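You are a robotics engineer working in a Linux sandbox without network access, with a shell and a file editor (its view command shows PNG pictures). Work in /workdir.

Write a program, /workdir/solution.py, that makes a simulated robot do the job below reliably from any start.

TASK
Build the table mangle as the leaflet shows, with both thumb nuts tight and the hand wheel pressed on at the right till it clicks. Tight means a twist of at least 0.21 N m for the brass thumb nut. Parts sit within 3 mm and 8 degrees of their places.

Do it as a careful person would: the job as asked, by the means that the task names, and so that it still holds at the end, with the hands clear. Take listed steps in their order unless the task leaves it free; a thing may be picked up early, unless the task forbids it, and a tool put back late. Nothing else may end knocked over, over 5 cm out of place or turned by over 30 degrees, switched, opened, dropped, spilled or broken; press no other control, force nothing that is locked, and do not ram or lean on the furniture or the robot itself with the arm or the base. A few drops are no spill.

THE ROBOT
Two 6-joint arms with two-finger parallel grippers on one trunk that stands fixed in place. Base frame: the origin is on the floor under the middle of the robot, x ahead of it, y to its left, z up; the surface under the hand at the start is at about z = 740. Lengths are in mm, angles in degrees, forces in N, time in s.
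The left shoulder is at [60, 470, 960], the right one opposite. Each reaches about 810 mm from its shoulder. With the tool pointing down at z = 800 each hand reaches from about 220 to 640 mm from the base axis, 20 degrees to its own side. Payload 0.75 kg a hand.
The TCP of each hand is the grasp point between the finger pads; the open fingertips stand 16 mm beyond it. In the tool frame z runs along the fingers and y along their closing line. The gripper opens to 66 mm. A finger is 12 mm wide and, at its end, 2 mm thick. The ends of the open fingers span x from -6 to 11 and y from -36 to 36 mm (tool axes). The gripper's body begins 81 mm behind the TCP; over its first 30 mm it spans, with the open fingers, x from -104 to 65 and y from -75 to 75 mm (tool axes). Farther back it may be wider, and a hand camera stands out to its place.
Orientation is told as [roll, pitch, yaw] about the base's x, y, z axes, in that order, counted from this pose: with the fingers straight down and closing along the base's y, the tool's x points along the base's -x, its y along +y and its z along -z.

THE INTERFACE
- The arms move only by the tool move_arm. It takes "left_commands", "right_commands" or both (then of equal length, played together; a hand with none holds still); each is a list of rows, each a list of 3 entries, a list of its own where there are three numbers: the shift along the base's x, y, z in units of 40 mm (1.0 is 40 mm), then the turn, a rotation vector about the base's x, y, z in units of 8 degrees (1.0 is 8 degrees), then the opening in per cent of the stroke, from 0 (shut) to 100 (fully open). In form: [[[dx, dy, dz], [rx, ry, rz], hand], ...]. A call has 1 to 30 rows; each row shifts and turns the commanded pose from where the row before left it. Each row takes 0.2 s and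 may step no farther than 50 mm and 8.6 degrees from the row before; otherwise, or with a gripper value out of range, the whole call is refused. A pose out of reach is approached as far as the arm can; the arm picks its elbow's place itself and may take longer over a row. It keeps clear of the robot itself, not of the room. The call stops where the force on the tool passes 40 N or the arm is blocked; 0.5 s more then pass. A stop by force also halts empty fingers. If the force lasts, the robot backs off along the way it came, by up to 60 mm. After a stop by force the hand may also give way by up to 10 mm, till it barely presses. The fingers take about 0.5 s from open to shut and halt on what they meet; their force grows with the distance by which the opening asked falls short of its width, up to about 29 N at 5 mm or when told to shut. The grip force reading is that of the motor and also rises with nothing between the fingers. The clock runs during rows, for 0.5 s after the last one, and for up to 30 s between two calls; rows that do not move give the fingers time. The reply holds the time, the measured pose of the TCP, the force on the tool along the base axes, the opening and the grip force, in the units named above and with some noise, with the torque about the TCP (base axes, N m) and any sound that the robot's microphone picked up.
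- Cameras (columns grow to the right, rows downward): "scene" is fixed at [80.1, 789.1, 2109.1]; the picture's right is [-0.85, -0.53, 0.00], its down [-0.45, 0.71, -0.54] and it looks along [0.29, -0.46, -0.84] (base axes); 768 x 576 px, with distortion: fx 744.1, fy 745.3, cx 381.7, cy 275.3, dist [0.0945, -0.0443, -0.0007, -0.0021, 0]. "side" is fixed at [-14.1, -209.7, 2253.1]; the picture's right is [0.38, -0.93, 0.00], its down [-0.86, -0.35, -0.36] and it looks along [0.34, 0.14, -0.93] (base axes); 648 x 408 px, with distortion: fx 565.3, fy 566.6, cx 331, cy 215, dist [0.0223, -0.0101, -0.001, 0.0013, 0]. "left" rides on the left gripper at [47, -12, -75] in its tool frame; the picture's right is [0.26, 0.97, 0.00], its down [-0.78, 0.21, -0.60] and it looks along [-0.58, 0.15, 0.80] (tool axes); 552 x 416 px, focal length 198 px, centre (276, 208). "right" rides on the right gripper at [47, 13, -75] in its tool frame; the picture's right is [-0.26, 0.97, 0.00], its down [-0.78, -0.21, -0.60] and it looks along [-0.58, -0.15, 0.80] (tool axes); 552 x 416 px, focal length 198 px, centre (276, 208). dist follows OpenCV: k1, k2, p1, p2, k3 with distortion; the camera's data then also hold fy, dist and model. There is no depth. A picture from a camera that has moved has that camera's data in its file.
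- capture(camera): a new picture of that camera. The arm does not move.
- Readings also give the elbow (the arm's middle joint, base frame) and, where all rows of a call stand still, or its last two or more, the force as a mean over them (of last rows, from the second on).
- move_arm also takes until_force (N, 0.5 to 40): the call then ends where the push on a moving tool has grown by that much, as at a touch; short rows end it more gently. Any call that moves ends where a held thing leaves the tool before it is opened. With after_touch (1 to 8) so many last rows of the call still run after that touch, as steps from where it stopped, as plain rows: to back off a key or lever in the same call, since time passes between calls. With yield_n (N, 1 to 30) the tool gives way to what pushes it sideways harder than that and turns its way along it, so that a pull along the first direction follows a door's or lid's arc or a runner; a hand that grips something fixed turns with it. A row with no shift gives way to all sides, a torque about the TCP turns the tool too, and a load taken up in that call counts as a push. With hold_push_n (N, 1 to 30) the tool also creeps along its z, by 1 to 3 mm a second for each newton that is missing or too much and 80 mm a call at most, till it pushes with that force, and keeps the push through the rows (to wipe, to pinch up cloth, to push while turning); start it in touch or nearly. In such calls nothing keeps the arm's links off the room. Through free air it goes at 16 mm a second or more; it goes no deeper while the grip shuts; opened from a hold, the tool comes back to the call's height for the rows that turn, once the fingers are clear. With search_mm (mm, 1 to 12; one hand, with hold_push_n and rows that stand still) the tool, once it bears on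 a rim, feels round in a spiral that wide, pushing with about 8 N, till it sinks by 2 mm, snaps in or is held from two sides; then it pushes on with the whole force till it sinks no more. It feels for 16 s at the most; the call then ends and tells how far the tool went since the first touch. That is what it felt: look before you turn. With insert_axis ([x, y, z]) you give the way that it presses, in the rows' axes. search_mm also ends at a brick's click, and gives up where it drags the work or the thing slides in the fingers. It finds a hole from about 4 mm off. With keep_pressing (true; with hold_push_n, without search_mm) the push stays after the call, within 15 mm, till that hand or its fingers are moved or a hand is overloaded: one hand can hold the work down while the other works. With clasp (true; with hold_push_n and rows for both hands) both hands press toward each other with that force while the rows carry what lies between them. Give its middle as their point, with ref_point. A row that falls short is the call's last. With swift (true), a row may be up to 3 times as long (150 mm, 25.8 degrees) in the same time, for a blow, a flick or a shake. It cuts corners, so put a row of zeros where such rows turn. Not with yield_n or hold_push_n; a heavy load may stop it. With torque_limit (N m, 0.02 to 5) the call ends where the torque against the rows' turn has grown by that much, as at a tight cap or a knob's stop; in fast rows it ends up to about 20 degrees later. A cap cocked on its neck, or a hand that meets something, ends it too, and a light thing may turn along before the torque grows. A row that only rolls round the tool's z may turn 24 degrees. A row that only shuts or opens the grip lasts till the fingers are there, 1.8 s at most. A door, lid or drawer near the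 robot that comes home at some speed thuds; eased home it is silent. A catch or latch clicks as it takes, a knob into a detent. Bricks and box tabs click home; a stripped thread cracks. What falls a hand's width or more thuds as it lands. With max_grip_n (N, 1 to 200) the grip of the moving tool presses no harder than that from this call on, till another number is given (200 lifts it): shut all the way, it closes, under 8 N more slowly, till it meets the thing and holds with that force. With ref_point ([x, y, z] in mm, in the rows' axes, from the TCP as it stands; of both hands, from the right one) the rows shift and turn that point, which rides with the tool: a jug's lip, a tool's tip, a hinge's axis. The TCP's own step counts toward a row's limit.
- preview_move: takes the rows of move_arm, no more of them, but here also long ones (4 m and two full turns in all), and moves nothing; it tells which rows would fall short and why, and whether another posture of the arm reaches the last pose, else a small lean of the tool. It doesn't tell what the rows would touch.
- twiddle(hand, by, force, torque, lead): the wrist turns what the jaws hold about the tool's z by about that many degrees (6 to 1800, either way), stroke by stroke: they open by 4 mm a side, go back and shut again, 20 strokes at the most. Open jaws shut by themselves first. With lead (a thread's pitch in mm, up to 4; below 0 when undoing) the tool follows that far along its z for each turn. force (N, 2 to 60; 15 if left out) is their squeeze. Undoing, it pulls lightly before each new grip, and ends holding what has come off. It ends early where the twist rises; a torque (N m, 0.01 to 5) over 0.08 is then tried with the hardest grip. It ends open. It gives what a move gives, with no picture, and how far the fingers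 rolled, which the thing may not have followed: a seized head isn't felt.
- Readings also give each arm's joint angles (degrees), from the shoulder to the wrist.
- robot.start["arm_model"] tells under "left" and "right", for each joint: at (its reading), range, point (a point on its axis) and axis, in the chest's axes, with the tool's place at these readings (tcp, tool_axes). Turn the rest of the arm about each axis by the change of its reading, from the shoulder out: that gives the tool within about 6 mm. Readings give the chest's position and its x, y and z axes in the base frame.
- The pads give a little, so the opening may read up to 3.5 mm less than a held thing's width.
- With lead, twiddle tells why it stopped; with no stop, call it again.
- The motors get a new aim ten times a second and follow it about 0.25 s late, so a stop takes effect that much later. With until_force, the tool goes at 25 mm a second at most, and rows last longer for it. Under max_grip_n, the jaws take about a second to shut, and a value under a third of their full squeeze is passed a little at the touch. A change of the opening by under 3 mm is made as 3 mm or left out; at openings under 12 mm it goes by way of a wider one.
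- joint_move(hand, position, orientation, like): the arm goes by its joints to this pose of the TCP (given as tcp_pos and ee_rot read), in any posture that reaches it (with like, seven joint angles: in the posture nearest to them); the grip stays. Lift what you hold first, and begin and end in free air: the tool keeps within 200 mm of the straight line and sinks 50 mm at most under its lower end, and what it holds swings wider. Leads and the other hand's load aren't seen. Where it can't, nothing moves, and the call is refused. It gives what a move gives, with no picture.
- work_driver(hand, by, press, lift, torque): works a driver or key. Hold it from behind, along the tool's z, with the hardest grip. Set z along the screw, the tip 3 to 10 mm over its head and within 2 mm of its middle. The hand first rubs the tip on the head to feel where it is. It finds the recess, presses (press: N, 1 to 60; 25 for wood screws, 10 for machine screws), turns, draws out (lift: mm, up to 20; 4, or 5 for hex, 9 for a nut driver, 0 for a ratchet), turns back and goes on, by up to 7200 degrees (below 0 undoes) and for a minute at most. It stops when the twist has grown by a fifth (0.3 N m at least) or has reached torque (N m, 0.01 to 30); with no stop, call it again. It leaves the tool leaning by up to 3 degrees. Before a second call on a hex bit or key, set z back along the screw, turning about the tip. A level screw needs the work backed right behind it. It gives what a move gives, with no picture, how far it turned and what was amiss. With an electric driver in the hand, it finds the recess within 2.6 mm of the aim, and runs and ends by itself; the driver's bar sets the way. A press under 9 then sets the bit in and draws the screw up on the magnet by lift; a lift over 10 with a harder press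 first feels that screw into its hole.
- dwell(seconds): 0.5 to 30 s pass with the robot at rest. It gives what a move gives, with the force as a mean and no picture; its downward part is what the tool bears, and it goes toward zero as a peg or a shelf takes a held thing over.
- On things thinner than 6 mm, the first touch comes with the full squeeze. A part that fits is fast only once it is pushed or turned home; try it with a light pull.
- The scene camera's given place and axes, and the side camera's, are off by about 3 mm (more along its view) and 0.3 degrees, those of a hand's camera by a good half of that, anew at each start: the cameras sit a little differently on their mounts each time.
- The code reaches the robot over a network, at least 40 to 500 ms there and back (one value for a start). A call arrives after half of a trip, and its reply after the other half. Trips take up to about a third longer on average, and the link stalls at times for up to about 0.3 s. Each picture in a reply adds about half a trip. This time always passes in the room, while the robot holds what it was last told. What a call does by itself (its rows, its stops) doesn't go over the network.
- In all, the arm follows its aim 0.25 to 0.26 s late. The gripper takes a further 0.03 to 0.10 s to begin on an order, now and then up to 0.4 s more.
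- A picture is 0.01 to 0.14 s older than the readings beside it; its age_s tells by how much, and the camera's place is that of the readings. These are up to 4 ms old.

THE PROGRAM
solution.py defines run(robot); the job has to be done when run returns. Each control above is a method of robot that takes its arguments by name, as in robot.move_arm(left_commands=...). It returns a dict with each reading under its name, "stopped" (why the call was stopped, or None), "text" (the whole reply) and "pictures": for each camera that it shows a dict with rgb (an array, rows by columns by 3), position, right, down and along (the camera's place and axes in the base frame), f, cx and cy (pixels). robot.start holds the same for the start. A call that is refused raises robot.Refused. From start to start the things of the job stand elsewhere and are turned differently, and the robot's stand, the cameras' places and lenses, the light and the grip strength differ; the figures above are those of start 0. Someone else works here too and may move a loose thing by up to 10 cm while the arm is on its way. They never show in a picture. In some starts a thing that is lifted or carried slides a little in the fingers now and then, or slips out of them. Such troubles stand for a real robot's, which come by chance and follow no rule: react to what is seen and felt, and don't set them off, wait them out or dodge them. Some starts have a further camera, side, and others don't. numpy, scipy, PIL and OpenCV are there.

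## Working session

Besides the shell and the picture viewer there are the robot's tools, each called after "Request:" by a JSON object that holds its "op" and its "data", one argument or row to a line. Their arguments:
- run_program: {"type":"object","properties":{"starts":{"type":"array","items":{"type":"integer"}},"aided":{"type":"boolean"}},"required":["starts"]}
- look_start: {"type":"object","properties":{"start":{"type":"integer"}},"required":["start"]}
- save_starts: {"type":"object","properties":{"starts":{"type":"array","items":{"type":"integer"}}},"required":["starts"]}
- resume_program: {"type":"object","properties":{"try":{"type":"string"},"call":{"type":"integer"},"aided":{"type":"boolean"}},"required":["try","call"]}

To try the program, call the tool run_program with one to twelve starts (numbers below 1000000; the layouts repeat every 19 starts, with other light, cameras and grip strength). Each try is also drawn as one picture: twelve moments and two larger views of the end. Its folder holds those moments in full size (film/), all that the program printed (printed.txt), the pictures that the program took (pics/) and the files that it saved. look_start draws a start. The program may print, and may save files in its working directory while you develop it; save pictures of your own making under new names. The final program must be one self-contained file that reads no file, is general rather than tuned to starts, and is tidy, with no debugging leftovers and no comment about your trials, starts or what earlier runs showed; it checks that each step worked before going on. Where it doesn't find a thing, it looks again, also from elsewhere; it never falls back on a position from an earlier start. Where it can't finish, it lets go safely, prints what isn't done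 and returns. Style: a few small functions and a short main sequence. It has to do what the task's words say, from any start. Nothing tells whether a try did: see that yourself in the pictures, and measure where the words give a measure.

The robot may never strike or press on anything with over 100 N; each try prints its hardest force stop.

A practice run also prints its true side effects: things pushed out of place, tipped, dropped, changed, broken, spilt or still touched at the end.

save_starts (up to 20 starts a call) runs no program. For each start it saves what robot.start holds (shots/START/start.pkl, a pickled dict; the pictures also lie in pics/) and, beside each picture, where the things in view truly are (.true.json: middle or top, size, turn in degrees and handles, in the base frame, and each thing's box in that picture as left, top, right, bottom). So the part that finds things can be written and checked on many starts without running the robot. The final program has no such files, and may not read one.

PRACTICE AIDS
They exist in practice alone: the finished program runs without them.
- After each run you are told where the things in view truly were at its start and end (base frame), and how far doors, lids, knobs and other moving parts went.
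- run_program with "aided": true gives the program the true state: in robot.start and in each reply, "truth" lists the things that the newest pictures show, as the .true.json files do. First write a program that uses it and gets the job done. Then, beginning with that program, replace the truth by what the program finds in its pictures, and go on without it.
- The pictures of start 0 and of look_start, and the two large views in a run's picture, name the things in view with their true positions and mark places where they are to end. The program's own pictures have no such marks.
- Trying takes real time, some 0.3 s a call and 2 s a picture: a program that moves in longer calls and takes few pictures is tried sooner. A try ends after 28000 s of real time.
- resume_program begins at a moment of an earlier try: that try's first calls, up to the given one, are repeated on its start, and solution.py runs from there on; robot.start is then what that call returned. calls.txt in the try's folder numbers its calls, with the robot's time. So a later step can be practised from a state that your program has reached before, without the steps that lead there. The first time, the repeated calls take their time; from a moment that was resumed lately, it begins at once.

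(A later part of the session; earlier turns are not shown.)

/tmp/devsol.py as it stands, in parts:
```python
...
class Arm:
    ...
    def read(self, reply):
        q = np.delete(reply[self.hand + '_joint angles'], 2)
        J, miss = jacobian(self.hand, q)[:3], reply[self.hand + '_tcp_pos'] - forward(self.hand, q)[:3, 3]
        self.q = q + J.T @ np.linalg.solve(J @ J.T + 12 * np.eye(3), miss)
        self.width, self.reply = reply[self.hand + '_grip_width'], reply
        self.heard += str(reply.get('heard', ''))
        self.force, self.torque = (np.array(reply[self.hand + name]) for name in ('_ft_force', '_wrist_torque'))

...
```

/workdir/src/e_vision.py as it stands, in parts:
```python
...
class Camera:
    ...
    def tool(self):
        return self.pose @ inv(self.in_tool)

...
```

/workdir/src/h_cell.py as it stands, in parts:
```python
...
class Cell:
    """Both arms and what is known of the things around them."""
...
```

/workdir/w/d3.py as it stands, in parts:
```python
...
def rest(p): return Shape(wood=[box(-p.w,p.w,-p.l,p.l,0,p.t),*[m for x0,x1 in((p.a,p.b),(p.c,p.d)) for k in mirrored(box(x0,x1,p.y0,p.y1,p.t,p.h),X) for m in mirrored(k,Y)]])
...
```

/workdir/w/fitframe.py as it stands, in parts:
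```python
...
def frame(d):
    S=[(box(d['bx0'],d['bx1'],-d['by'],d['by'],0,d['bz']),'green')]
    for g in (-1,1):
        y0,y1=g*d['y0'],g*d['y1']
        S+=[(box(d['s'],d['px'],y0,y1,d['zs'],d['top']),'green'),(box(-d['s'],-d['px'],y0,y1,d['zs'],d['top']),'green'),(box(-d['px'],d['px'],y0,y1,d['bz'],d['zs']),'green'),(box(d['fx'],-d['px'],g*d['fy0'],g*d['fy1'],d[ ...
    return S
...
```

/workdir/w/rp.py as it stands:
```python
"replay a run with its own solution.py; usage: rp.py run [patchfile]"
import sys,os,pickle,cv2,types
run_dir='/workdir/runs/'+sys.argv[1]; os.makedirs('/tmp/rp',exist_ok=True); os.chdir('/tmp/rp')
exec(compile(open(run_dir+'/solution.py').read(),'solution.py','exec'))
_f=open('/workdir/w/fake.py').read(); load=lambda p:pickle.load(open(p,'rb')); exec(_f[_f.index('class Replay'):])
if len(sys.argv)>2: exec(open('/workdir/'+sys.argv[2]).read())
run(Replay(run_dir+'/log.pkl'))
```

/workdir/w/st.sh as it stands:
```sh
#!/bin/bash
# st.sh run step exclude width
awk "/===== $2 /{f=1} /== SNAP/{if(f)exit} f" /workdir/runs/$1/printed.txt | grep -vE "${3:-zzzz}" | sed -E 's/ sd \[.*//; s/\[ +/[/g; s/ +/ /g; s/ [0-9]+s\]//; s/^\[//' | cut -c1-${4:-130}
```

View /workdir/runs/047_start44/sheet_1.jpg

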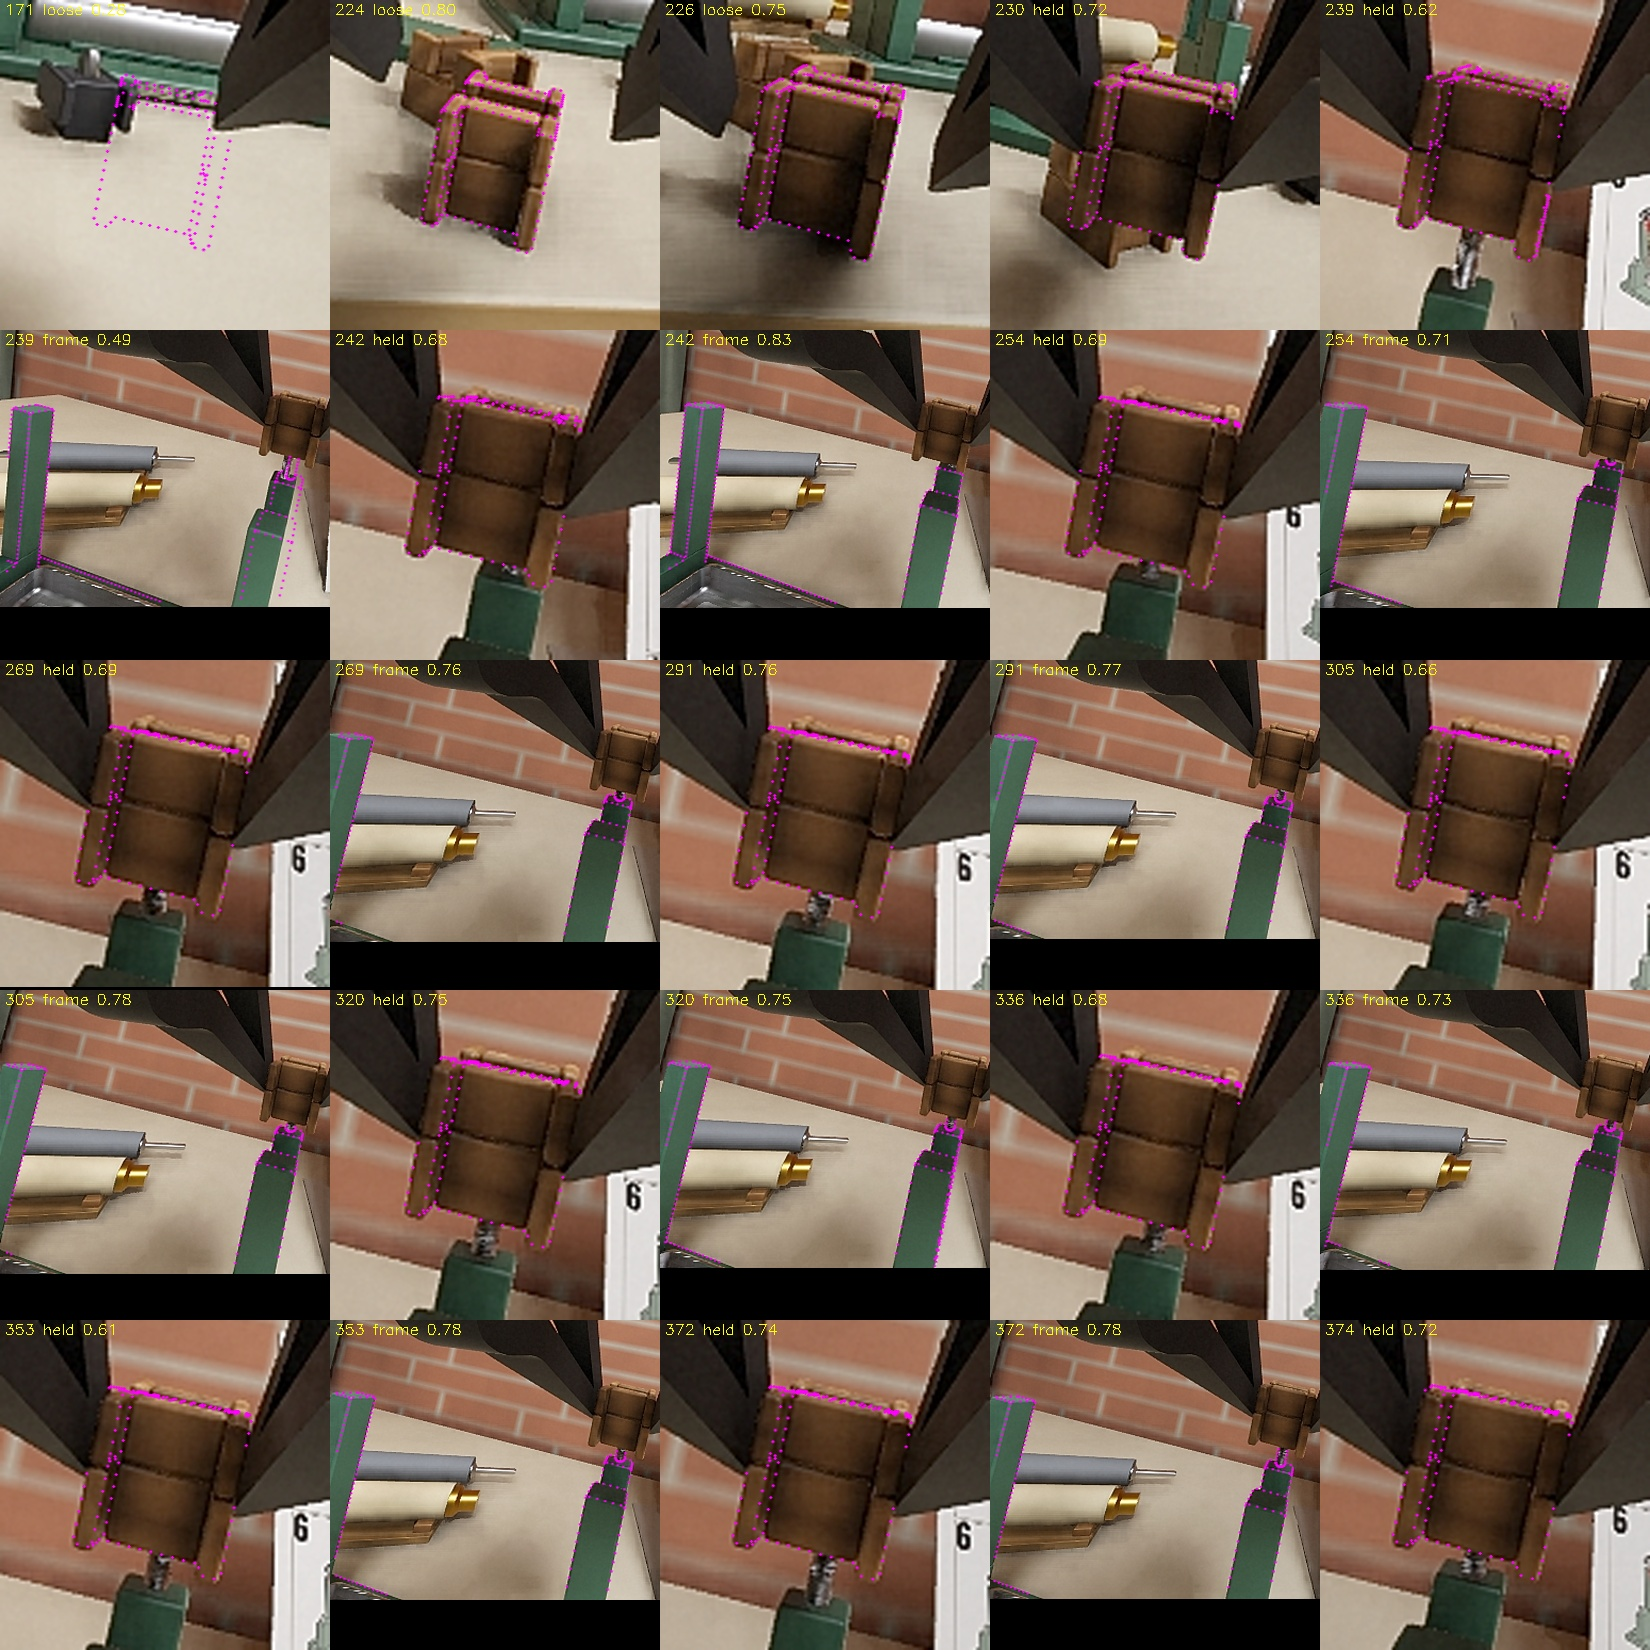

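```bash
cd /workdir; ls -la runs/047_start*/log.pkl | awk '{print $5/1e6,$9}'; df -h . | tail -1; cat src/e_vision.py; cat w/fake.py
```

```text
51.3653 runs/047_start39/log.pkl
55.8737 runs/047_start40/log.pkl
49.2487 runs/047_start41/log.pkl
15.6136 runs/047_start42/log.pkl
16.7956 runs/047_start43/log.pkl
58.1258 runs/047_start44/log.pkl
53.8926 runs/047_start46/log.pkl
47.0434 runs/047_start47/log.pkl
29.9389 runs/047_start48/log.pkl
54.7281 runs/047_start50/log.pkl
53.0091 runs/047_start52/log.pkl
14.9879 runs/047_start53/log.pkl
/dev/vda        252G  3.6G   78G   5% /
# ---------------------------------------------------------------- seeing

# Colours beside the table's: centre and spread of log(R/G), log(B/G) and log(G).
COLOURS = {'green': ((-0.52, -0.16, -1.0), (0.22, 0.2, 1.0)),
           'red': ((1.1, -0.13, -1.7), (0.5, 0.35, 1.5)),
           'wood': ((0.37, -0.46, -1.1), (0.19, 0.24, 1.3)),
           'brass': ((0.36, -1.22, -0.8), (0.38, 0.4, 1.3)),
           'black': ((-0.02, 0.1, -1.8), (0.15, 0.18, 0.75)),
           'grey': ((-0.05, 0.13, -0.9), (0.1, 0.09, 0.55)),
           'tin': ((0.0, 0.14, -0.6), (0.14, 0.08, 0.8))}


def sample(image, pixels):
    """Interpolated values at an array of pixel rows."""
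    return cv2.remap(image, pixels.astype(np.float32), None, cv2.INTER_LINEAR, borderMode=cv2.BORDER_REPLICATE)


class Camera:
    """A hand camera at a pose of the tool, with the fingers before it."""

    def __init__(self, arm, tool):
        self.focal, self.centre, self.in_tool, self.width = arm.focal, arm.centre, arm.camera_in_tool(), arm.width
        self.pose = tool @ self.in_tool

    def tool(self):
        return self.pose @ inv(self.in_tool)

    def eye(self):
        return self.pose[:3, 3]

    def pixels(self, points):
        local = carry(inv(self.pose), points)
        return self.focal * local[..., :2] / np.maximum(local[..., 2:], 1e-3) + self.centre

    def rays(self, pixels):
        """Rays of unit depth through the pixels."""
        return np.c_[(pixels - self.centre) / self.focal, np.ones(len(pixels))] @ self.pose[:3, :3].T

    def shows(self, points, others=()):
        """Which points lie in the picture, hidden neither by the hand nor by other bodies."""
        pixels = self.pixels(points)
        seen = (pixels > 4).all(1) & (pixels < 2 * self.centre - [5, 28]).all(1)
        for body in [Body(FINGER, T) for T in finger_poses(self.tool(), self.width)] + list(others):
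            i = np.flatnonzero(seen)
            rays, to = points[i] - self.eye(), body.middle() - self.eye()
            i = i[norm(np.cross(unit(rays), to), axis=1) < body.shape.radius]
            if len(i):
                seen[i] = body.cast(self.eye(), points[i] - self.eye())[0] > 0.995
        return seen


def camera_pose(picture):
    T = shift(*picture['position'])
    T[:3, :3] = Rotation.from_matrix(np.transpose([picture[k] for k in ('right', 'down', 'along')])).as_matrix()
    return T


class View(Camera):
    """A picture of a hand camera."""

    def __init__(self, arm, picture):
        super().__init__(arm, arm.tool())
        self.hand, self.q, self.rgb = arm.hand, arm.q, np.float32(picture['rgb'])
        self.as_read = inv(forward(self.hand, self.q)) @ camera_pose(picture)
        self.pose = arm.drift @ self.pose_with(arm.errors)
        self.tones, self.shares = None, {}

    def pose_with(self, errors):
        """The camera's pose, given the arm's errors: those of the joints, the camera's mount and the base."""
        return shift(*errors[12:]) @ forward(self.hand, self.q + errors[:6]) @ self.as_read @ pose_of(errors[6:12])

    def balance(self, table, usual):
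        """Takes the table's colour in this picture as the measure for all colours."""
        spots = carry(table, np.array(list(itertools.product(range(-220, 160, 8), range(-450, 450, 8), [0]))))
        logs = np.log(cv2.GaussianBlur(self.rgb, (0, 0), 0.6) + 6)
        tones = np.dstack([logs[..., 0] - logs[..., 1], logs[..., 2] - logs[..., 1], logs[..., 1]])
        found = sample(tones, np.vstack([self.pixels(spots[self.shows(spots)]), self.centre])[None])[0]
        found = found[found[:, 2] > np.percentile(found[:, 2], 90) - 0.4]
        level = np.median(found, axis=0) if len(found) > 100 else np.zeros(3)
        if usual is not None:
            level = np.r_[usual[:2], level[2] if abs(level - usual)[:2].max() < 0.05 and len(found) > 100 else usual[2]]
        self.tones = np.float32(tones - level)
        return level

    def share(self, colour):
        """How much each pixel looks like the colour, from 0 to 1."""
        if colour not in self.shares:
            centre, spread = np.float32(COLOURS[colour])
            self.shares[colour] = 1 / (1 + (((self.tones - centre) / spread) ** 2).sum(2) ** 3 / 8)
        return self.shares[colour]


def outline(view, body, others, reach):
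    """Edge samples that the view should show: model points, pixels, outward normals, inner colours."""
    shape, eye = body.shape, view.eye()
    sight = carry(inv(body.pose), eye[None]) - shape.points
    a, b = (sight * shape.face_a).sum(1) > 0, (sight * shape.face_b).sum(1) > 0
    i = np.flatnonzero((a != b) | (a & b & shape.sharp))
    points = carry(body.pose, shape.points[i])
    depth = (points - eye) @ view.pose[:3, 2]
    keep = (depth > 20) & (body.cast(eye, points - eye)[0] > 1 - 0.4 / norm(points - eye, axis=1))
    i, points, depth = i[keep], points[keep], depth[keep, None]
    pixels = view.pixels(points)
    normals = unit(view.pixels(points + shape.along[i] @ body.pose[:3, :3].T * 0.1) - pixels)[:, ::-1] * [1, -1]
    (t1, c1, n1), (t2, c2, n2) = (body.cast(eye, view.rays(pixels + s * normals)) for s in (1.2, -1.2))
    jump = abs(np.minimum(t1, 999) - np.minimum(t2, 999)) > 0.07 * depth[:, 0]
    keep = (c1 != c2) | jump | ((c1 != '') & ((n1 * n2).sum(1) < 0.85)) | (shape.edge_colour[i] == 'hole')
    normals[t1 < t2] *= -1
    inner = np.where(c1 == c2, '', np.where(t1 < t2, c1, c2))
    for s in (-min(reach, 3) - 1, 0, 2):
        keep[keep] = view.shows((eye + depth * view.rays(pixels + s * normals))[keep], others)
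    i = i[keep]
    out, rim = unit(shape.face_a[i] + shape.face_b[i]), unit(np.cross(shape.along[i], sight[i]))
    out = np.where((a != b)[i, None], rim * np.sign((rim * out).sum(1, keepdims=True)), out)
    points = shape.cores[i] + shape.rounding[i] * out
    return points, view.pixels(carry(body.pose, points)), normals[keep], inner[keep]


def find_edges(view, pixels, normals, inner, reach):
    """Distance along each normal to the edge in the picture, and whether there is one.

    Far-reaching searches go by the colour inside, near ones by any change."""
    steps = np.arange(-reach - 1, reach + 1.01, 0.5)
    lines = pixels[:, None] + steps[:, None] * normals[:, None]
    profile = sample(view.rgb, lines)
    strength = norm(profile[:, 2:] - profile[:, :-2], axis=2) / np.sqrt(4 * profile.mean((1, 2)) + 1)[:, None]
    if reach > 3:
        strength[inner == ''] = 0
        for colour in set(inner) & set(COLOURS):
            share = sample(view.share(colour), lines[inner == colour])
            strength[inner == colour] = 4 * (share[:, :-2] - share[:, 2:])
    steps = steps[1:-1]
    best = np.clip((strength * np.exp(-0.5 * (steps / reach) ** 2)).argmax(1), 1, len(steps) - 2)
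    a, b, c = (strength[np.arange(len(best)), best + k] for k in (-1, 0, 1))
    offset = steps[best] + 0.25 * np.clip((a - c) / np.minimum(a - 2 * b + c, -1e-6), -2, 2)
    return offset, (b >= a) & (b >= c) & (b > 0.4)


class Fit:
    """Moves a body so that its edges meet those in the views.

    doubt tells how far it may be off in shift and turn, along the axes of the pose pivot."""

    def __init__(self, body, views, others, doubt, pivot, reaches=(3, 2, 2), step=np.zeros(6)):
        self.pivot, self.step = pivot, step
        self.body = Body(body.shape, pivot @ pose_of(step) @ inv(pivot) @ body.pose)
        self.prior = self.weight = np.diag(1 / np.maximum(doubt, 1e-3) ** 2)
        self.expected, self.score = 0, 0
        for reach in reaches:
            matches = [m for m in (self.match(view, others, reach) for view in views) if m]
            for _ in range(3):
                self.improve(matches, reach)
                self.body.pose = self.pivot @ pose_of(self.step) @ inv(self.pivot) @ body.pose
            self.expected = sum(m[4] for m in matches)
            self.met = sum((abs(self.misses(*m[:4])) < 1).sum() for m in matches)
            self.score = self.met / (self.expected + 10)
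        self.pose = self.body.pose

    def match(self, view, others, reach):
        points, pixels, normals, inner = outline(view, self.body, others, reach)
        if len(points) > 5:
            offset, found = find_edges(view, pixels, normals, inner, reach)
            return view, points[found], normals[found], (pixels + offset[:, None] * normals)[found], len(points)

    def misses(self, view, points, normals, targets):
        return ((targets - view.pixels(carry(self.body.pose, points))) * normals).sum(1)

    def improve(self, matches, reach):
        """One robust Gauss-Newton step."""
        self.weight, pull = self.prior.copy(), -self.prior @ self.step
        for view, points, normals, targets, count in matches:
            miss, world = self.misses(view, points, normals, targets), carry(self.body.pose, points)
            local = carry(inv(view.pose), world)
            slope = np.c_[normals, -(normals * local[:, :2]).sum(1) / local[:, 2]] * view.focal / local[:, 2:]
            slope = slope @ view.pose[:3, :3].T @ self.pivot[:3, :3]
            J = np.c_[slope, np.radians(np.cross(carry(inv(self.pivot), world) - self.step[:3], slope))]
            w = 1 / (1 + (miss / (0.3 * reach)) ** 2) / (0.3 * reach) ** 2 / max(1, count / 40)
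            self.weight += J.T @ (J * w[:, None])
            pull += J.T @ (miss * w)
        self.step = self.step + np.linalg.solve(self.weight, pull)


def best_fit(body, views, others, doubt, pivot):
    """Like Fit, but begun from the most promising of many trial steps."""
    random, starts = np.random.default_rng(0), [np.zeros(6)]
    outlines = [(view, *outline(view, body, others, 3)) for view in views]
    outlines = [(view, *(a[::len(a) // 120 + 1] for a in arrays)) for view, *arrays in outlines if len(arrays[0]) > 5]

    def merit(steps):
        poses, total = pivot @ pose_of(steps) @ inv(pivot) @ body.pose, -0.004 * ((steps / doubt) ** 2).sum(1)
        for view, points, _, normals, inner in outlines:
            within, beyond = (view.pixels(carry(poses, points)) + s * normals for s in (-1.8, 1.8))
            fit = np.tanh(norm(np.sqrt(sample(view.rgb, within)) - np.sqrt(sample(view.rgb, beyond)), axis=2) / 2)
            for colour in set(inner) & set(COLOURS):
                a, b = (sample(view.share(colour), pixels[:, inner == colour]) for pixels in (within, beyond))
                fit[:, inner == colour] += 0.7 * (a - b) + 0.3 * a
            total += fit.mean(1) / len(outlines)
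        return total

    steps = random.normal(size=(1500, 6)) * doubt
    steps = steps[np.argsort(-merit(steps))[:25]]
    for scale in (0.25, 0.1):
        trials = steps[:, None] + random.normal(size=(len(steps), 40, 6)) * doubt * scale
        merits = merit(trials.reshape(-1, 6)).reshape(len(steps), -1)
        steps = trials[np.arange(len(steps)), merits.argmax(1)][np.argsort(-merits.max(1))]
    for step in steps:
        if len(starts) < 4 and all(norm((step - start) / doubt) > 0.8 for start in starts[1:]):
            starts.append(step)
    fits = [Fit(body, views, others, doubt, pivot, (3, 3, 2, 2), step) for step in starts]
    return max(fits, key=lambda fit: fit.score + 0.5 * merit(fit.step[None])[0])


def cover(body, view, doubt, random):
    """The camera's pose, up to far off the view's, at which the body's outline encloses its colour best."""
    colour, steps = body.shape.colours[0], np.zeros((1, 6))
    points, _, normals, inner = outline(view, body, [], 3)
    chosen = random.permutation(np.flatnonzero(inner == colour))[:200]
    if len(chosen) < 20:
        return view.pose
    points, normals = carry(inv(view.pose) @ body.pose, points[chosen]), normals[chosen]
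    for scale, blur, keep in ((1, 5, 100), (0.3, 3.5, 40), (0.15, 2.5, 15), (0.07, 1.5, 1)):
        steps = steps[random.integers(len(steps), size=3000)] + random.normal(size=(3000, 6)) * doubt * scale
        share, pixels = cv2.GaussianBlur(view.share(colour), (0, 0), blur), view.pixels(carry(view.pose @ pose_of(steps), points))
        merit = (sample(share, pixels - blur * normals) - sample(share, pixels + blur * normals)).mean(1)
        steps = steps[np.argsort(0.002 * ((steps / doubt) ** 2).sum(1) - merit)[:keep]]
    return view.pose @ inv(pose_of(steps[0]))


def evidence(body, view, others):
    """How many more of the body's edges and colours the view shows than chance would."""
    _, pixels, normals, inner = outline(view, body, others, 2)
    if not len(pixels):
        return 0
    offset, found = find_edges(view, pixels, normals, inner, 2)
    shares = [sample(view.share(colour), (pixels - 1.2 * normals)[None, inner == colour])
              for colour in set(inner) & set(COLOURS)]
    return (found & (abs(offset) < 1.3)).sum() - 0.35 * len(pixels) + sum((share - 0.5).sum() for share in shares)


def plan_view(shape, rest):
    """Points on top of the resting shape that have its main colour, and points around it."""
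    body, corners = Body(shape, rest), carry(rest, shape.corners)
    low, high = corners.min(0), corners.max(0)
    spacing, margin = np.prod((high - low)[:2]) ** 0.5 / 8, 0.3 * high[2] + 2
    axes = [np.arange(a - margin - spacing, b + margin + 2 * spacing, spacing) for a, b in zip(low[:2], high[:2])]
    grid = np.array(list(itertools.product(*[a - a.mean() + m for a, m in zip(axes, (low + high) / 2)], [0])))
    eye = np.array([0, 0, 1e5])
    depth, colour, _ = body.cast(eye, grid - eye)
    distance = norm(grid[:, None] - grid[colour != ''], axis=2).min(1)
    inside = colour == shape.colours[0]
    ring = grid[(distance > margin + spacing / 2) & (distance <= margin + 1.5 * spacing)]
    return eye + depth[inside, None] * (grid[inside] - eye), ring + [0, 0, high[2] / 2]


def spot(view, shape, rest, places, others):
    """Poses on the table at which the resting shape would cover its colour best, with that measure."""
    share, (inside, ring) = view.share(shape.colours[0]), plan_view(shape, rest)
    anchor = inside[norm(inside - inside.mean(0), axis=1).argmin()]
    places = places + [0, 0, anchor[2]]
    places = places[sample(share, view.pixels(places)) > 0.4]
    places = places[view.shows(places, others)]
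    for body in others:
        places = places[body.shape.gap(carry(inv(body.pose), places), 10) > 6]
    if not len(places):
        return []
    turns = turn(Z, np.arange(0, 360, 15 if shape.radius < 70 else 7.5)) @ shift(*-anchor)
    scores = np.array([sample(share, view.pixels(places[:, None] + carry(T, inside))).mean(1)
                       - sample(share, view.pixels(places[:, None] + carry(T, ring))).mean(1) for T in turns])
    found = []
    while len(found) < 3 and scores.max() > 0.25:
        k, i = np.unravel_index(scores.argmax(), scores.shape)
        found.append((scores[k, i], shift(*places[i]) @ turns[k] @ rest))
        scores[:, norm(places - places[i], axis=1) < shape.radius] = 0
    return found
"kinematic stand-in to catch crashes before a run"
exec(open('/workdir/w/P.py').read())
class Replay:
    replay=1; Refused=type('Refused',(Exception,),{})
        s.log=load(path); s.n=0; s.i=0; s.t=0; s.start=s.unpack(s.log[0][2]); s.truth=s.start.get('truth')
    def unpack(s,r):
        r=dict(r)
        if r.get('pictures'): r['pictures']={k:{**p,'rgb':cv2.imdecode(p['rgb'],1)} for k,p in r['pictures'].items()}
        return r
    def __getattr__(s,name):
        def call(**kw):
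            s.i+=1
            if s.i>=len(s.log): raise SystemExit('log ended')
            nm,k,r=s.log[s.i]
            if nm!=name or set(k)!=set(kw): raise SystemExit(f'diverged at {s.n}: {nm} {list(k)} / {name} {list(kw)}')
            if 'refused' in r: raise s.Refused(r['refused'])
            s.n+=1; s.t=r.get('t',s.t); return s.unpack(r)
        return call
    def view(s,n,err=None):
        pics=s.unpack(s.log[n][2])['pictures']; h=list(pics)[0]; k=n
        while 'left_tcp_pos' not in s.log[k][2]: k-=1
        return mkview(pics[h],s.log[k][2],h,None if err is None else err[h])
```

```bash
cd /workdir; cat > w/dump.py <<'E'
FITS=[]; _note=Cell.note; _look=Cell.look
def look2(cell,arm,picture=None):
    v=_look(cell,arm,picture); v.level=arm.table_tone; v.first_pose=v.pose; v.n=ROBOT.n; return v
def note2(cell,kind,*a):
    if len(a)==3 and isinstance(a[2],Fit):
        body,v,fit=a; arm=cell.arms[v.hand]
        FITS.append(dict(n=ROBOT.n,kind=kind,name=getattr(body,'name','frame'),part=cell.parts.index(body) if body in cell.parts else -1,before=body.pose,pose=fit.pose,score=fit.score,
            view={k:x for k,x in v.__dict__.items() if k not in('rgb','tones','shares')},poses=[p.pose for p in cell.parts],frame=cell.frame.pose,rest=cell.rest.pose,tool=arm.tool()))
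    elif kind in('width','poke','misfit'): FITS.append(dict(n=ROBOT.n,kind=kind))
    _note(cell,kind,*a)
Cell.note=note2; Cell.look=look2
E
cat > w/p2.py <<'E'
exec(open('/workdir/w/dump.py').read()); draw=None; flush_sheet=lambda n:None
_run=run
def run(R):
    try: _run(R)
    finally: pickle.dump(FITS,open(run_dir+'/fits.pkl','wb'))
E
(for s in 44 46 48 42 40 41 50 52 47 39; do echo 047_start$s; done | OMP_NUM_THREADS=1 OPENBLAS_NUM_THREADS=1 xargs -P 2 -I{} sh -c 'python w/rp.py {} w/p2.py > /tmp/rp_{}.txt 2>&1') > /dev/null 2>&1 &
w/st.sh 047_start46 9 'settle|glide|search|frame' | head -64
```

```text
618 ===== 9 top bar 0
618 take:l c0.7 w16 t42 az-94v L27 z-0
625 loose top bar left 0.50 115 [1.2 11.8 -0.4 0.2 -0.5 0.1]
the top bar lies otherwise than was thought
625 take:l c0.7 w16 t42 az-94v L27 z-1
630 loose top bar left 0.59 136 [-0.2 3.6 0.1 0. -0.2 0. ]
632 loose top bar left 0.50 98 [0.1 -0.2 -0.1 -0. -0.1 0. ]
635 width 15.7 16.0 32.9 [0.1 0.5 -1.2 0.1 -0.2 -0.1]
637 held top bar left 0.49 73 [-0.2 -0.5 -0. 0.1 0. 0.2]
637 put:l c1.7 w16 t42 az-90v L12 z166
644 held top bar left 0.52 78 [3.2 0.6 -4.2 -1.1 0.9 -0.1]
647 held top bar left 0.56 84 [-1. -0.7 2.7 1. -1. 0.2]
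651 approach [0.1 1. -2.5 0.2 0.2 0.1] [0. 0. 0.]
655 approach [-1. -0.1 -1.9 0.3 0.5 -0.1] [-0.1 -0.7 1.8]
659 approach [-0.3 0.2 -1.5 0.4 0.2 -0.1] [0.3 -0.7 2.5]
660 slide 22.2 20.5 [-0.6 0.7 22.2 0.1 -0.2 -0.1] [0. 1.4 2.4]
661 slide 21.5 18.0 [-0.4 0.3 21.5 -0.4 0. -0. ] [-11.9 6. 4.4]
662 slide 21.4 15.5 [1.1 -0.3 21.4 -0.5 -0.3 0.2] [-9.6 5.6 8.8]
662 poke
665 held top bar left 0.51 77 [0.4 0.3 -0.4 -0.4 0.8 0.4]
669 approach [-1.1 -0.8 -0.5 0.4 0.2 -0.3] [0. 0. 0.]
673 approach [0.4 0.1 -2.4 0.3 0.3 -0.2] [0.8 0.5 0.4]
674 slide 24.0 21.7 [0.7 -0.4 24. 0.2 0. 0.2] [-0.9 0.1 2.2]
675 slide 23.8 19.2 [0.4 -0.6 23.8 -0.1 -0.4 -0.1] [0.2 -1.1 2.7]
676 slide 23.6 16.7 [0.8 -1. 23.6 -1. -0.5 0.1] [-3.4 3. 12.7]
676 poke
679 held top bar left 0.53 80 [0.3 0. -1.5 -0.7 0.9 0.5]
683 approach [-0.5 1.5 -1.8 0.3 0.3 0. ] [0. 0. 0.]
687 approach [1. 0.4 -1.3 0.4 0.1 0.3] [0.4 -1. 1.3]
691 approach [-0.4 -1.2 -1.8 0.4 0.3 -0.1] [-0. -1.2 1.8]
695 approach [-0.5 -0.3 -1.7 0.4 0.5 -0.2] [0.1 -0.8 2.3]
696 slide 22.6 20.5 [0.4 -0.2 22.6 0.1 0.1 0.1] [-0.9 -0.2 2.9]
697 slide 22.5 18.0 [-0. 0. 22.5 -0. -0.4 -0. ] [-5.1 1.1 3.3]
698 slide 22.3 15.5 [0.5 -0.7 22.3 -0.7 -0.3 0.1] [-13.5 5.8 8.5]
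698 poke
701 held top bar left 0.61 91 [0.6 0.1 0.3 -0.3 0.4 0.1]
705 approach [-0.2 0.4 -2.7 0.3 0.2 -0.1] [0. 0. 0.]
706 slide 24.4 21.8 [0.1 0.4 24.4 0.3 0. -0. ] [0.5 -0.4 2.6]
707 slide 24.1 19.3 [-0.3 0.4 24.1 0. -0.3 -0.1] [-2.9 1.2 1.5]
708 slide 23.6 16.8 [0.9 -0.9 23.6 -1.1 -0.3 0.1] [-5.4 4.1 12.6]
708 poke
711 held top bar left 0.55 81 [0.7 -0.4 -0.7 0.3 0.8 -0.1]
715 approach [0.7 -0.6 -2.3 0.6 0.1 -0. ] [0. 0. 0.]
719 approach [-1.6 0.8 -2. 0.3 -0.1 -0.4] [-0.5 0.4 1.6]
723 approach [1.1 0. -2.5 0.2 -0.1 -0. ] [0.2 0.1 2.4]
724 slide 21.8 19.6 [0.3 0.1 21.8 0. -0.2 -0.2] [12.2 -5. 0.9]
725 slide 21.7 17.1 [0.3 0.1 21.7 0. -0.3 -0.2] [10.9 -5.3 1.4]
726 slide 21.4 14.6 [0.8 -0.3 21.4 -0.5 -0.7 -0.1] [5.2 -2.1 3.2]
727 slide 21.1 12.1 [2.1 -1.2 21.1 -1. -0.8 0.2] [4.8 0.3 11.7]
727 poke
730 held top bar left 0.58 84 [0.2 0.1 -0.5 -0.3 0.6 0.3]
734 approach [-0.3 0.5 -2.7 0.4 0.1 0.2] [0. 0. 0.]
738 approach [0.5 -0.7 13.7 -0. -0.7 -0.3] [0.2 -0.4 1.9]
742 approach [0.9 0.1 -2.8 0.5 0.3 0.3] [0. -0.1 -1.1]
746 approach [-0.1 1. -2.9 0.4 0.2 -0. ] [-0.2 -0.1 -0.3]
747 slide 24.1 21.9 [0.5 1.1 24.1 0.1 -0.2 0.1] [-1.7 0.2 0.8]
748 slide 24.0 19.4 [1.2 -0. 24. -0.4 -0.3 0.3] [-10.9 5.9 5.1]
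749 slide 23.6 16.9 [1.9 -0.2 23.6 -0.6 -0.4 0.4] [-14. 6.8 6.2]
750 slide 23.6 14.4 [2. -0.3 23.6 -0.6 -0.3 0.4] [-9.8 5.1 7.5]
751 slide 23.5 11.9 [2.5 -1. 23.5 -1.2 -0.3 0.4] [-7.9 5.7 12.6]
751 poke
754 held top bar left 0.60 87 [-0.2 -0.1 -0.6 -0. 0.1 -0.1]
758 approach [0.2 0.7 -1.6 0.3 -0.1 -0.3] [0. 0. 0.]
762 approach [-0.4 1. -1.8 0.3 0.2 -0. ] [-0.1 -0.5 1.1]
```

View /workdir/runs/047_start46/sheet_9.jpg

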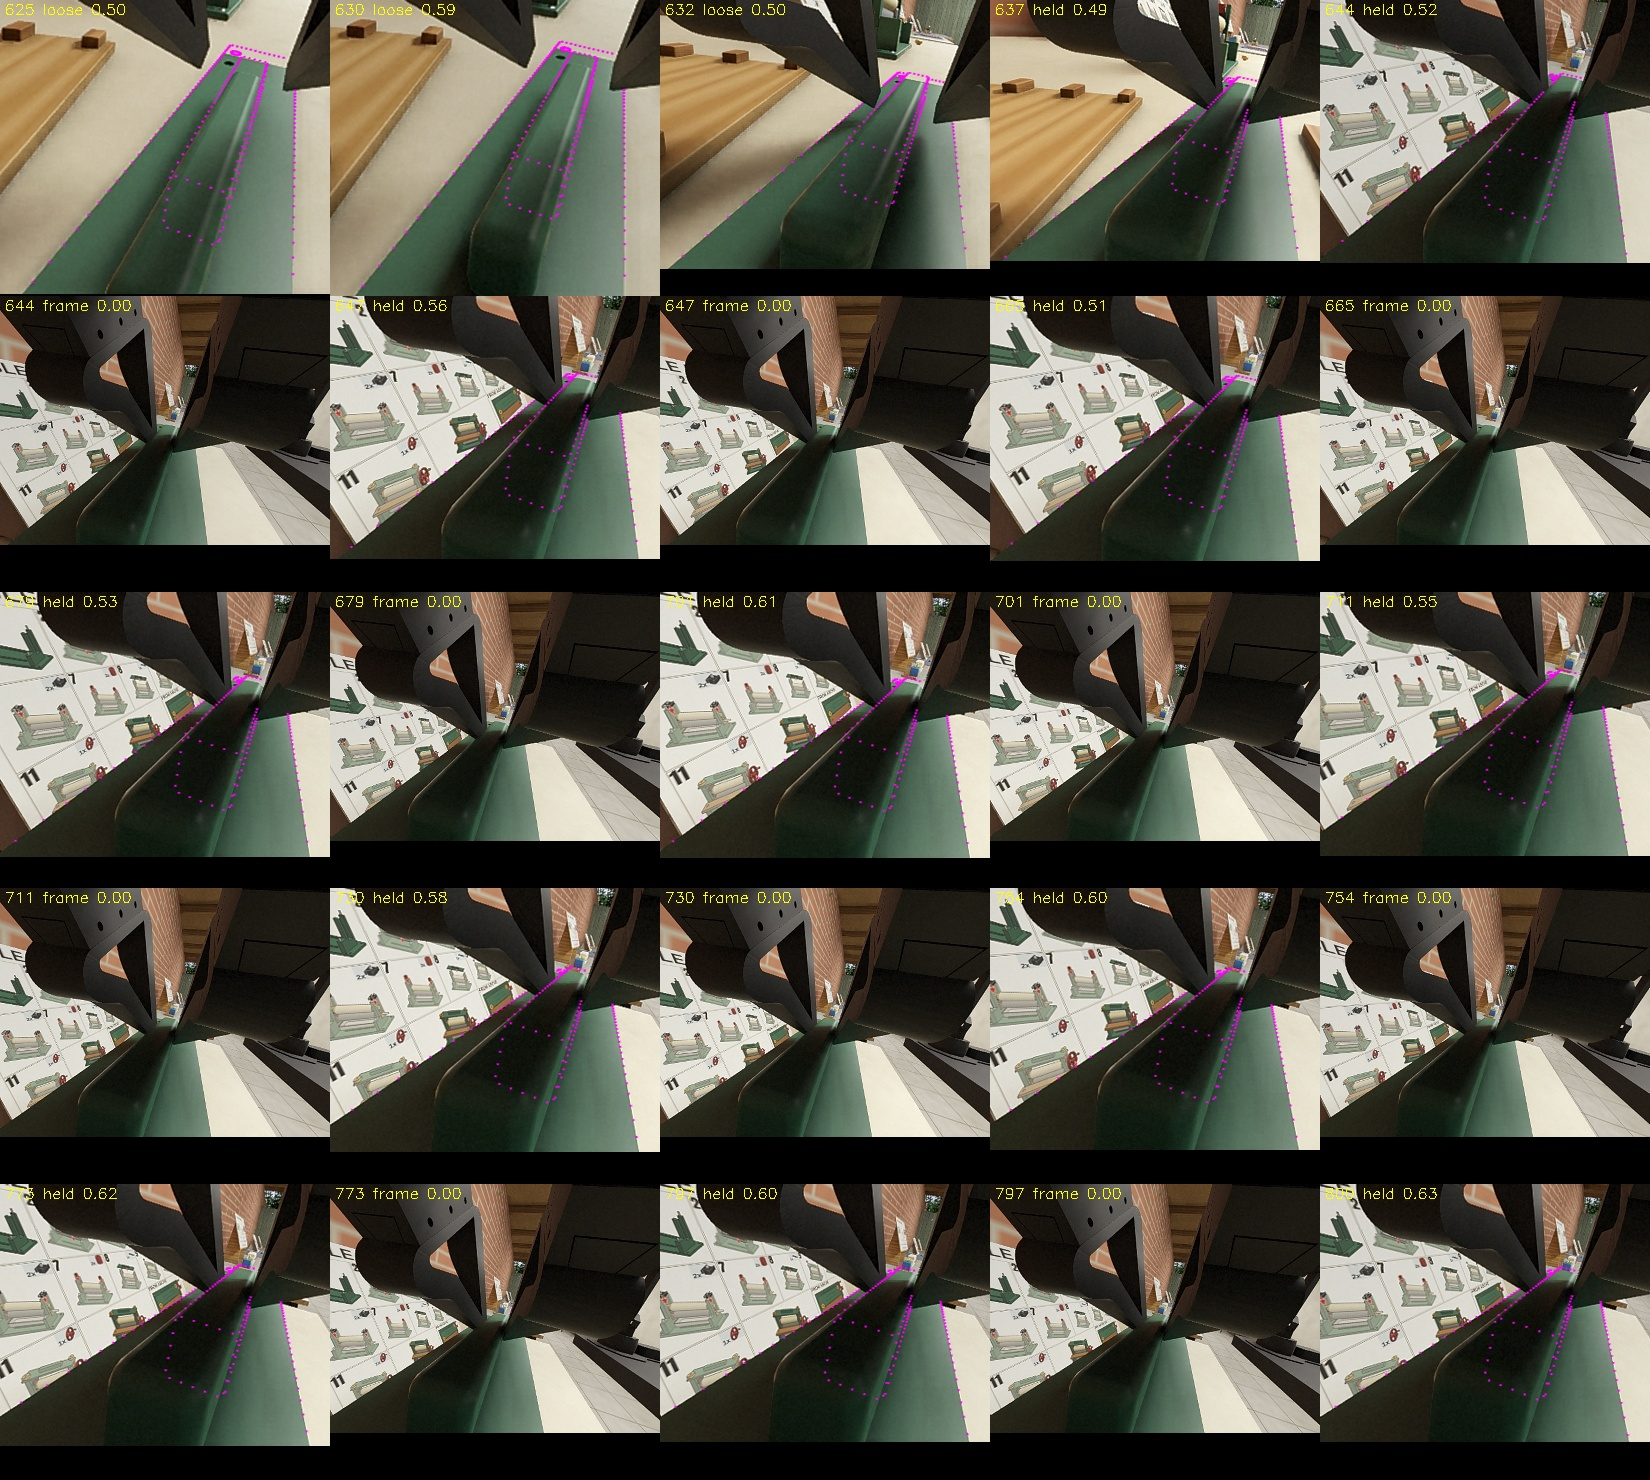

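```bash
cd /workdir; w/st.sh 047_start48 7 'settle|glide|search|frame|approach' | head -70
```

```text
458 ===== 7 buffer -1
458 take:r c1.0 w22 t54 az71v L25 z-1
469 loose buffer right 0.77 82 [-0.5 0.1 1. -0.1 0.1 -0.2]
471 loose buffer right 0.62 58 [0.6 -0.3 0. 0.1 0. 0.3]
473 width 19.5 21.6 8.3 [-0. -0.6 -1. -0. 0.3 -0. ]
475 held buffer right 0.58 53 [0.6 0. -1.4 0.4 -1.3 -0.5]
475 put:r c3.1 w22 t53 az5v L7 z142
482 held buffer right 0.62 58 [0.9 0.3 -2.5 -0.2 5.3 0.3]
486 held buffer right 0.57 54 [0.3 -0.4 -0.2 -0.1 -0.1 0.1]
491 slide 25.8 25.0 [0.1 -0.1 25.8 0.2 0.1 -0.2] [-1.6 -2.8 0.1]
492 slide 23.2 22.5 [-0.4 1.6 23.2 -0.3 -0.6 0.6] [-1.7 -2. 5.7]
493 slide 23.2 20.0 [-0.4 1.6 23.2 -0.1 -0.6 0.5] [0.1 -2.6 5.9]
494 slide 23.3 17.5 [-0.4 1.8 23.3 0.1 -0.5 0.4] [-4. -5.6 4.1]
495 slide 23.2 15.0 [-0.2 1.9 23.2 0.5 -0.6 0. ] [-1.6 -1.8 6.7]
496 slide 23.1 12.5 [0.1 2. 23.1 0.1 -0.8 0.4] [-3.7 -3.6 8.1]
496 poke
499 held buffer right 0.56 31 [0.3 -0.1 -2.4 -0.4 1. 0.9]
512 slide 25.4 24.3 [0.9 -1.3 25.4 0. 0.1 -0.1] [0.2 1.1 0.3]
513 slide 22.4 21.8 [1. -0.8 22.4 0.1 -0. 0. ] [3.7 4.7 1.4]
514 slide 22.6 19.3 [1.2 -0.3 22.6 0.1 -0.4 -0.1] [0.1 0.7 1.8]
515 slide 22.4 16.8 [1.5 -0.3 22.4 -0. -0.5 -0. ] [-2.3 2.1 8.8]
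515 poke
518 held buffer right 0.51 28 [0.1 0.2 -0.9 -0.3 0.5 0.5]
527 slide 24.6 26.2 [-2.1 1.3 24.6 -0.3 0.2 0.1] [2.2 1.6 2.2]
528 slide 24.2 23.7 [-2.1 1.4 24.2 -0.1 0.3 0.1] [3.5 4.3 2.1]
529 slide 23.7 21.2 [-1.8 1.7 23.7 -0.1 0.1 0.2] [-1.2 -2.5 4.6]
530 slide 23.6 18.7 [-1.7 1.7 23.6 -0.2 -0.1 0.2] [-2.4 -1.6 6.8]
531 slide 23.5 16.2 [-1.6 1.9 23.5 -0.3 -0.3 0.1] [-3.9 -3.2 7.9]
532 slide 23.4 13.7 [-1.5 2.1 23.4 -0.3 -0.5 0.1] [-3.9 -2.2 8.5]
532 poke
535 held buffer right 0.56 31 [-0.3 -0.1 0.9 0.1 0.1 -0.2]
540 slide 23.4 24.8 [-0.1 0. 23.4 -0.1 0. 0.1] [-3.7 -5.1 1.3]
541 slide 19.2 22.3 [-0.6 -0.5 19.2 -0.1 0.1 0. ] [-1.7 -2. 2.2]
542 slide 19.1 18.7 [-0.5 -0.4 19.1 0. 0.1 -0. ] [-4.5 -6. 1.6]
543 slide 19.0 16.2 [-0.2 2.7 19. 0.3 0. 0. ] [-5. -6.3 2.1]
544 slide 15.8 13.7 [-0.6 1.9 15.8 0.1 0. -0. ] [2. 2.9 -0.2]
545 slide 8.3 5.7 [0.4 1.8 8.3 -0. -0.3 -0.1] [-7.7 -5.9 5.5]
546 slide 8.4 3.3 [-0.2 2. 8.4 0.2 -0.5 -0. ] [1.7 1.7 1.1]
547 slide 8.3 0.9 [0.4 2.1 8.3 0. -0.8 0.2] [-6.5 -6.1 7.6]
548 slide 8.2 -1.4 [0.7 2.3 8.2 -0.1 -0.9 0.4] [-5. -4.3 9.6]
549 slide 7.8 -3.6 [1.1 2.5 7.8 0.1 -1.1 0.4] [-3.4 -2.7 9.3]
549 poke
552 held buffer right 0.67 61 [-1.9 0.1 2.1 1. -2.4 -1.3]
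561 slide 28.9 26.1 [-0.2 0.3 28.9 -0.1 0. 0. ] [-2.2 -2.7 0.5]
562 slide 24.9 23.6 [0.8 -0.2 24.9 0.1 -0.1 -0.1] [-3.5 -4.6 1.9]
563 slide 20.5 21.1 [0.5 -0.9 20.5 -0.1 -0. -0.2] [-4.6 -2.5 1.9]
564 slide 17.5 18.6 [0.1 -0.8 17.5 -0.2 -0. -0. ] [-4.5 -5.3 2.5]
565 slide 11.7 10.6 [0.4 -0.6 11.7 0.1 -0.3 -0. ] [-3.3 -2.6 2.9]
566 slide 9.1 4.9 [0.7 0.6 9.1 0.5 -0.4 -0.1] [-5. -5.2 2. ]
567 slide 1.1 1.8 [-0.5 0.3 1.1 -0. 0. 0.2] [-6.8 -6.9 2.4]
568 slide 1.1 -0.7 [-0.4 0.3 1.1 0.1 -0.1 -0.1] [-6.1 -8.4 2.7]
569 slide 0.8 -3.2 [-0.1 0.3 0.8 -0.2 -0.5 0.1] [-5.4 -3.4 8.9]
570 held buffer right 0.49 17 [-4.5 0.2 -5. 0.1 19.8 0.2]
570 misfit [7.6 11.1]
570 poke
573 held buffer right 0.67 36 [4.1 0.3 5.1 0.1 -18.8 -0.2]
578 slide 25.2 23.5 [0.2 1.3 25.2 0.1 -0.1 0.1] [1.5 5.2 -1.8]
579 slide 25.1 21.0 [0.1 1.4 25.1 0.1 0. 0.1] [1.1 3.7 -2.1]
580 slide 18.3 18.5 [0.8 0.8 18.3 0.1 -0.1 0. ] [0.5 2.4 0.2]
581 slide 17.1 16.0 [-0.2 0.6 17.1 0.1 0.1 -0.1] [3.1 7.3 -1.9]
582 slide 8.7 8.0 [-0.4 0.5 8.7 0.2 -0.1 0. ] [0. 2. -0.7]
583 slide 8.8 5.3 [-0.1 0.9 8.8 0.3 -0.2 -0. ] [-4.1 -2.3 0.5]
584 slide 8.7 2.5 [0.2 0.6 8.7 0.5 -0.5 -0.3] [0.1 3.9 3.2]
585 slide 8.4 -0.2 [0.7 0.9 8.4 0. -0.8 0.3] [-0.6 2.9 8.3]
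586 slide 8.4 -2.5 [1.2 1.1 8.4 0.1 -1. 0.3] [-3. 1.1 6.2]
587 slide 8.4 -5.0 [1.3 1.3 8.4 0.1 -1.1 0.3] [-3.3 0.2 6.7]
588 slide 8.3 -7.4 [1.3 1.7 8.3 0. -1.5 0.4] [-1.8 0.4 9.4]
589 slide 8.4 -9.6 [1.4 1.8 8.4 0.2 -1.5 0.3] [-2.8 -0.3 9.8]
590 slide 8.1 -12.0 [1.8 2. 8.1 0.3 -1.7 0.3] [-2.2 -0.5 11.4]
591 slide 7.8 -14.1 [2.3 2.2 7.8 0.4 -1.9 0.4] [-2.4 0.8 10.6]
```

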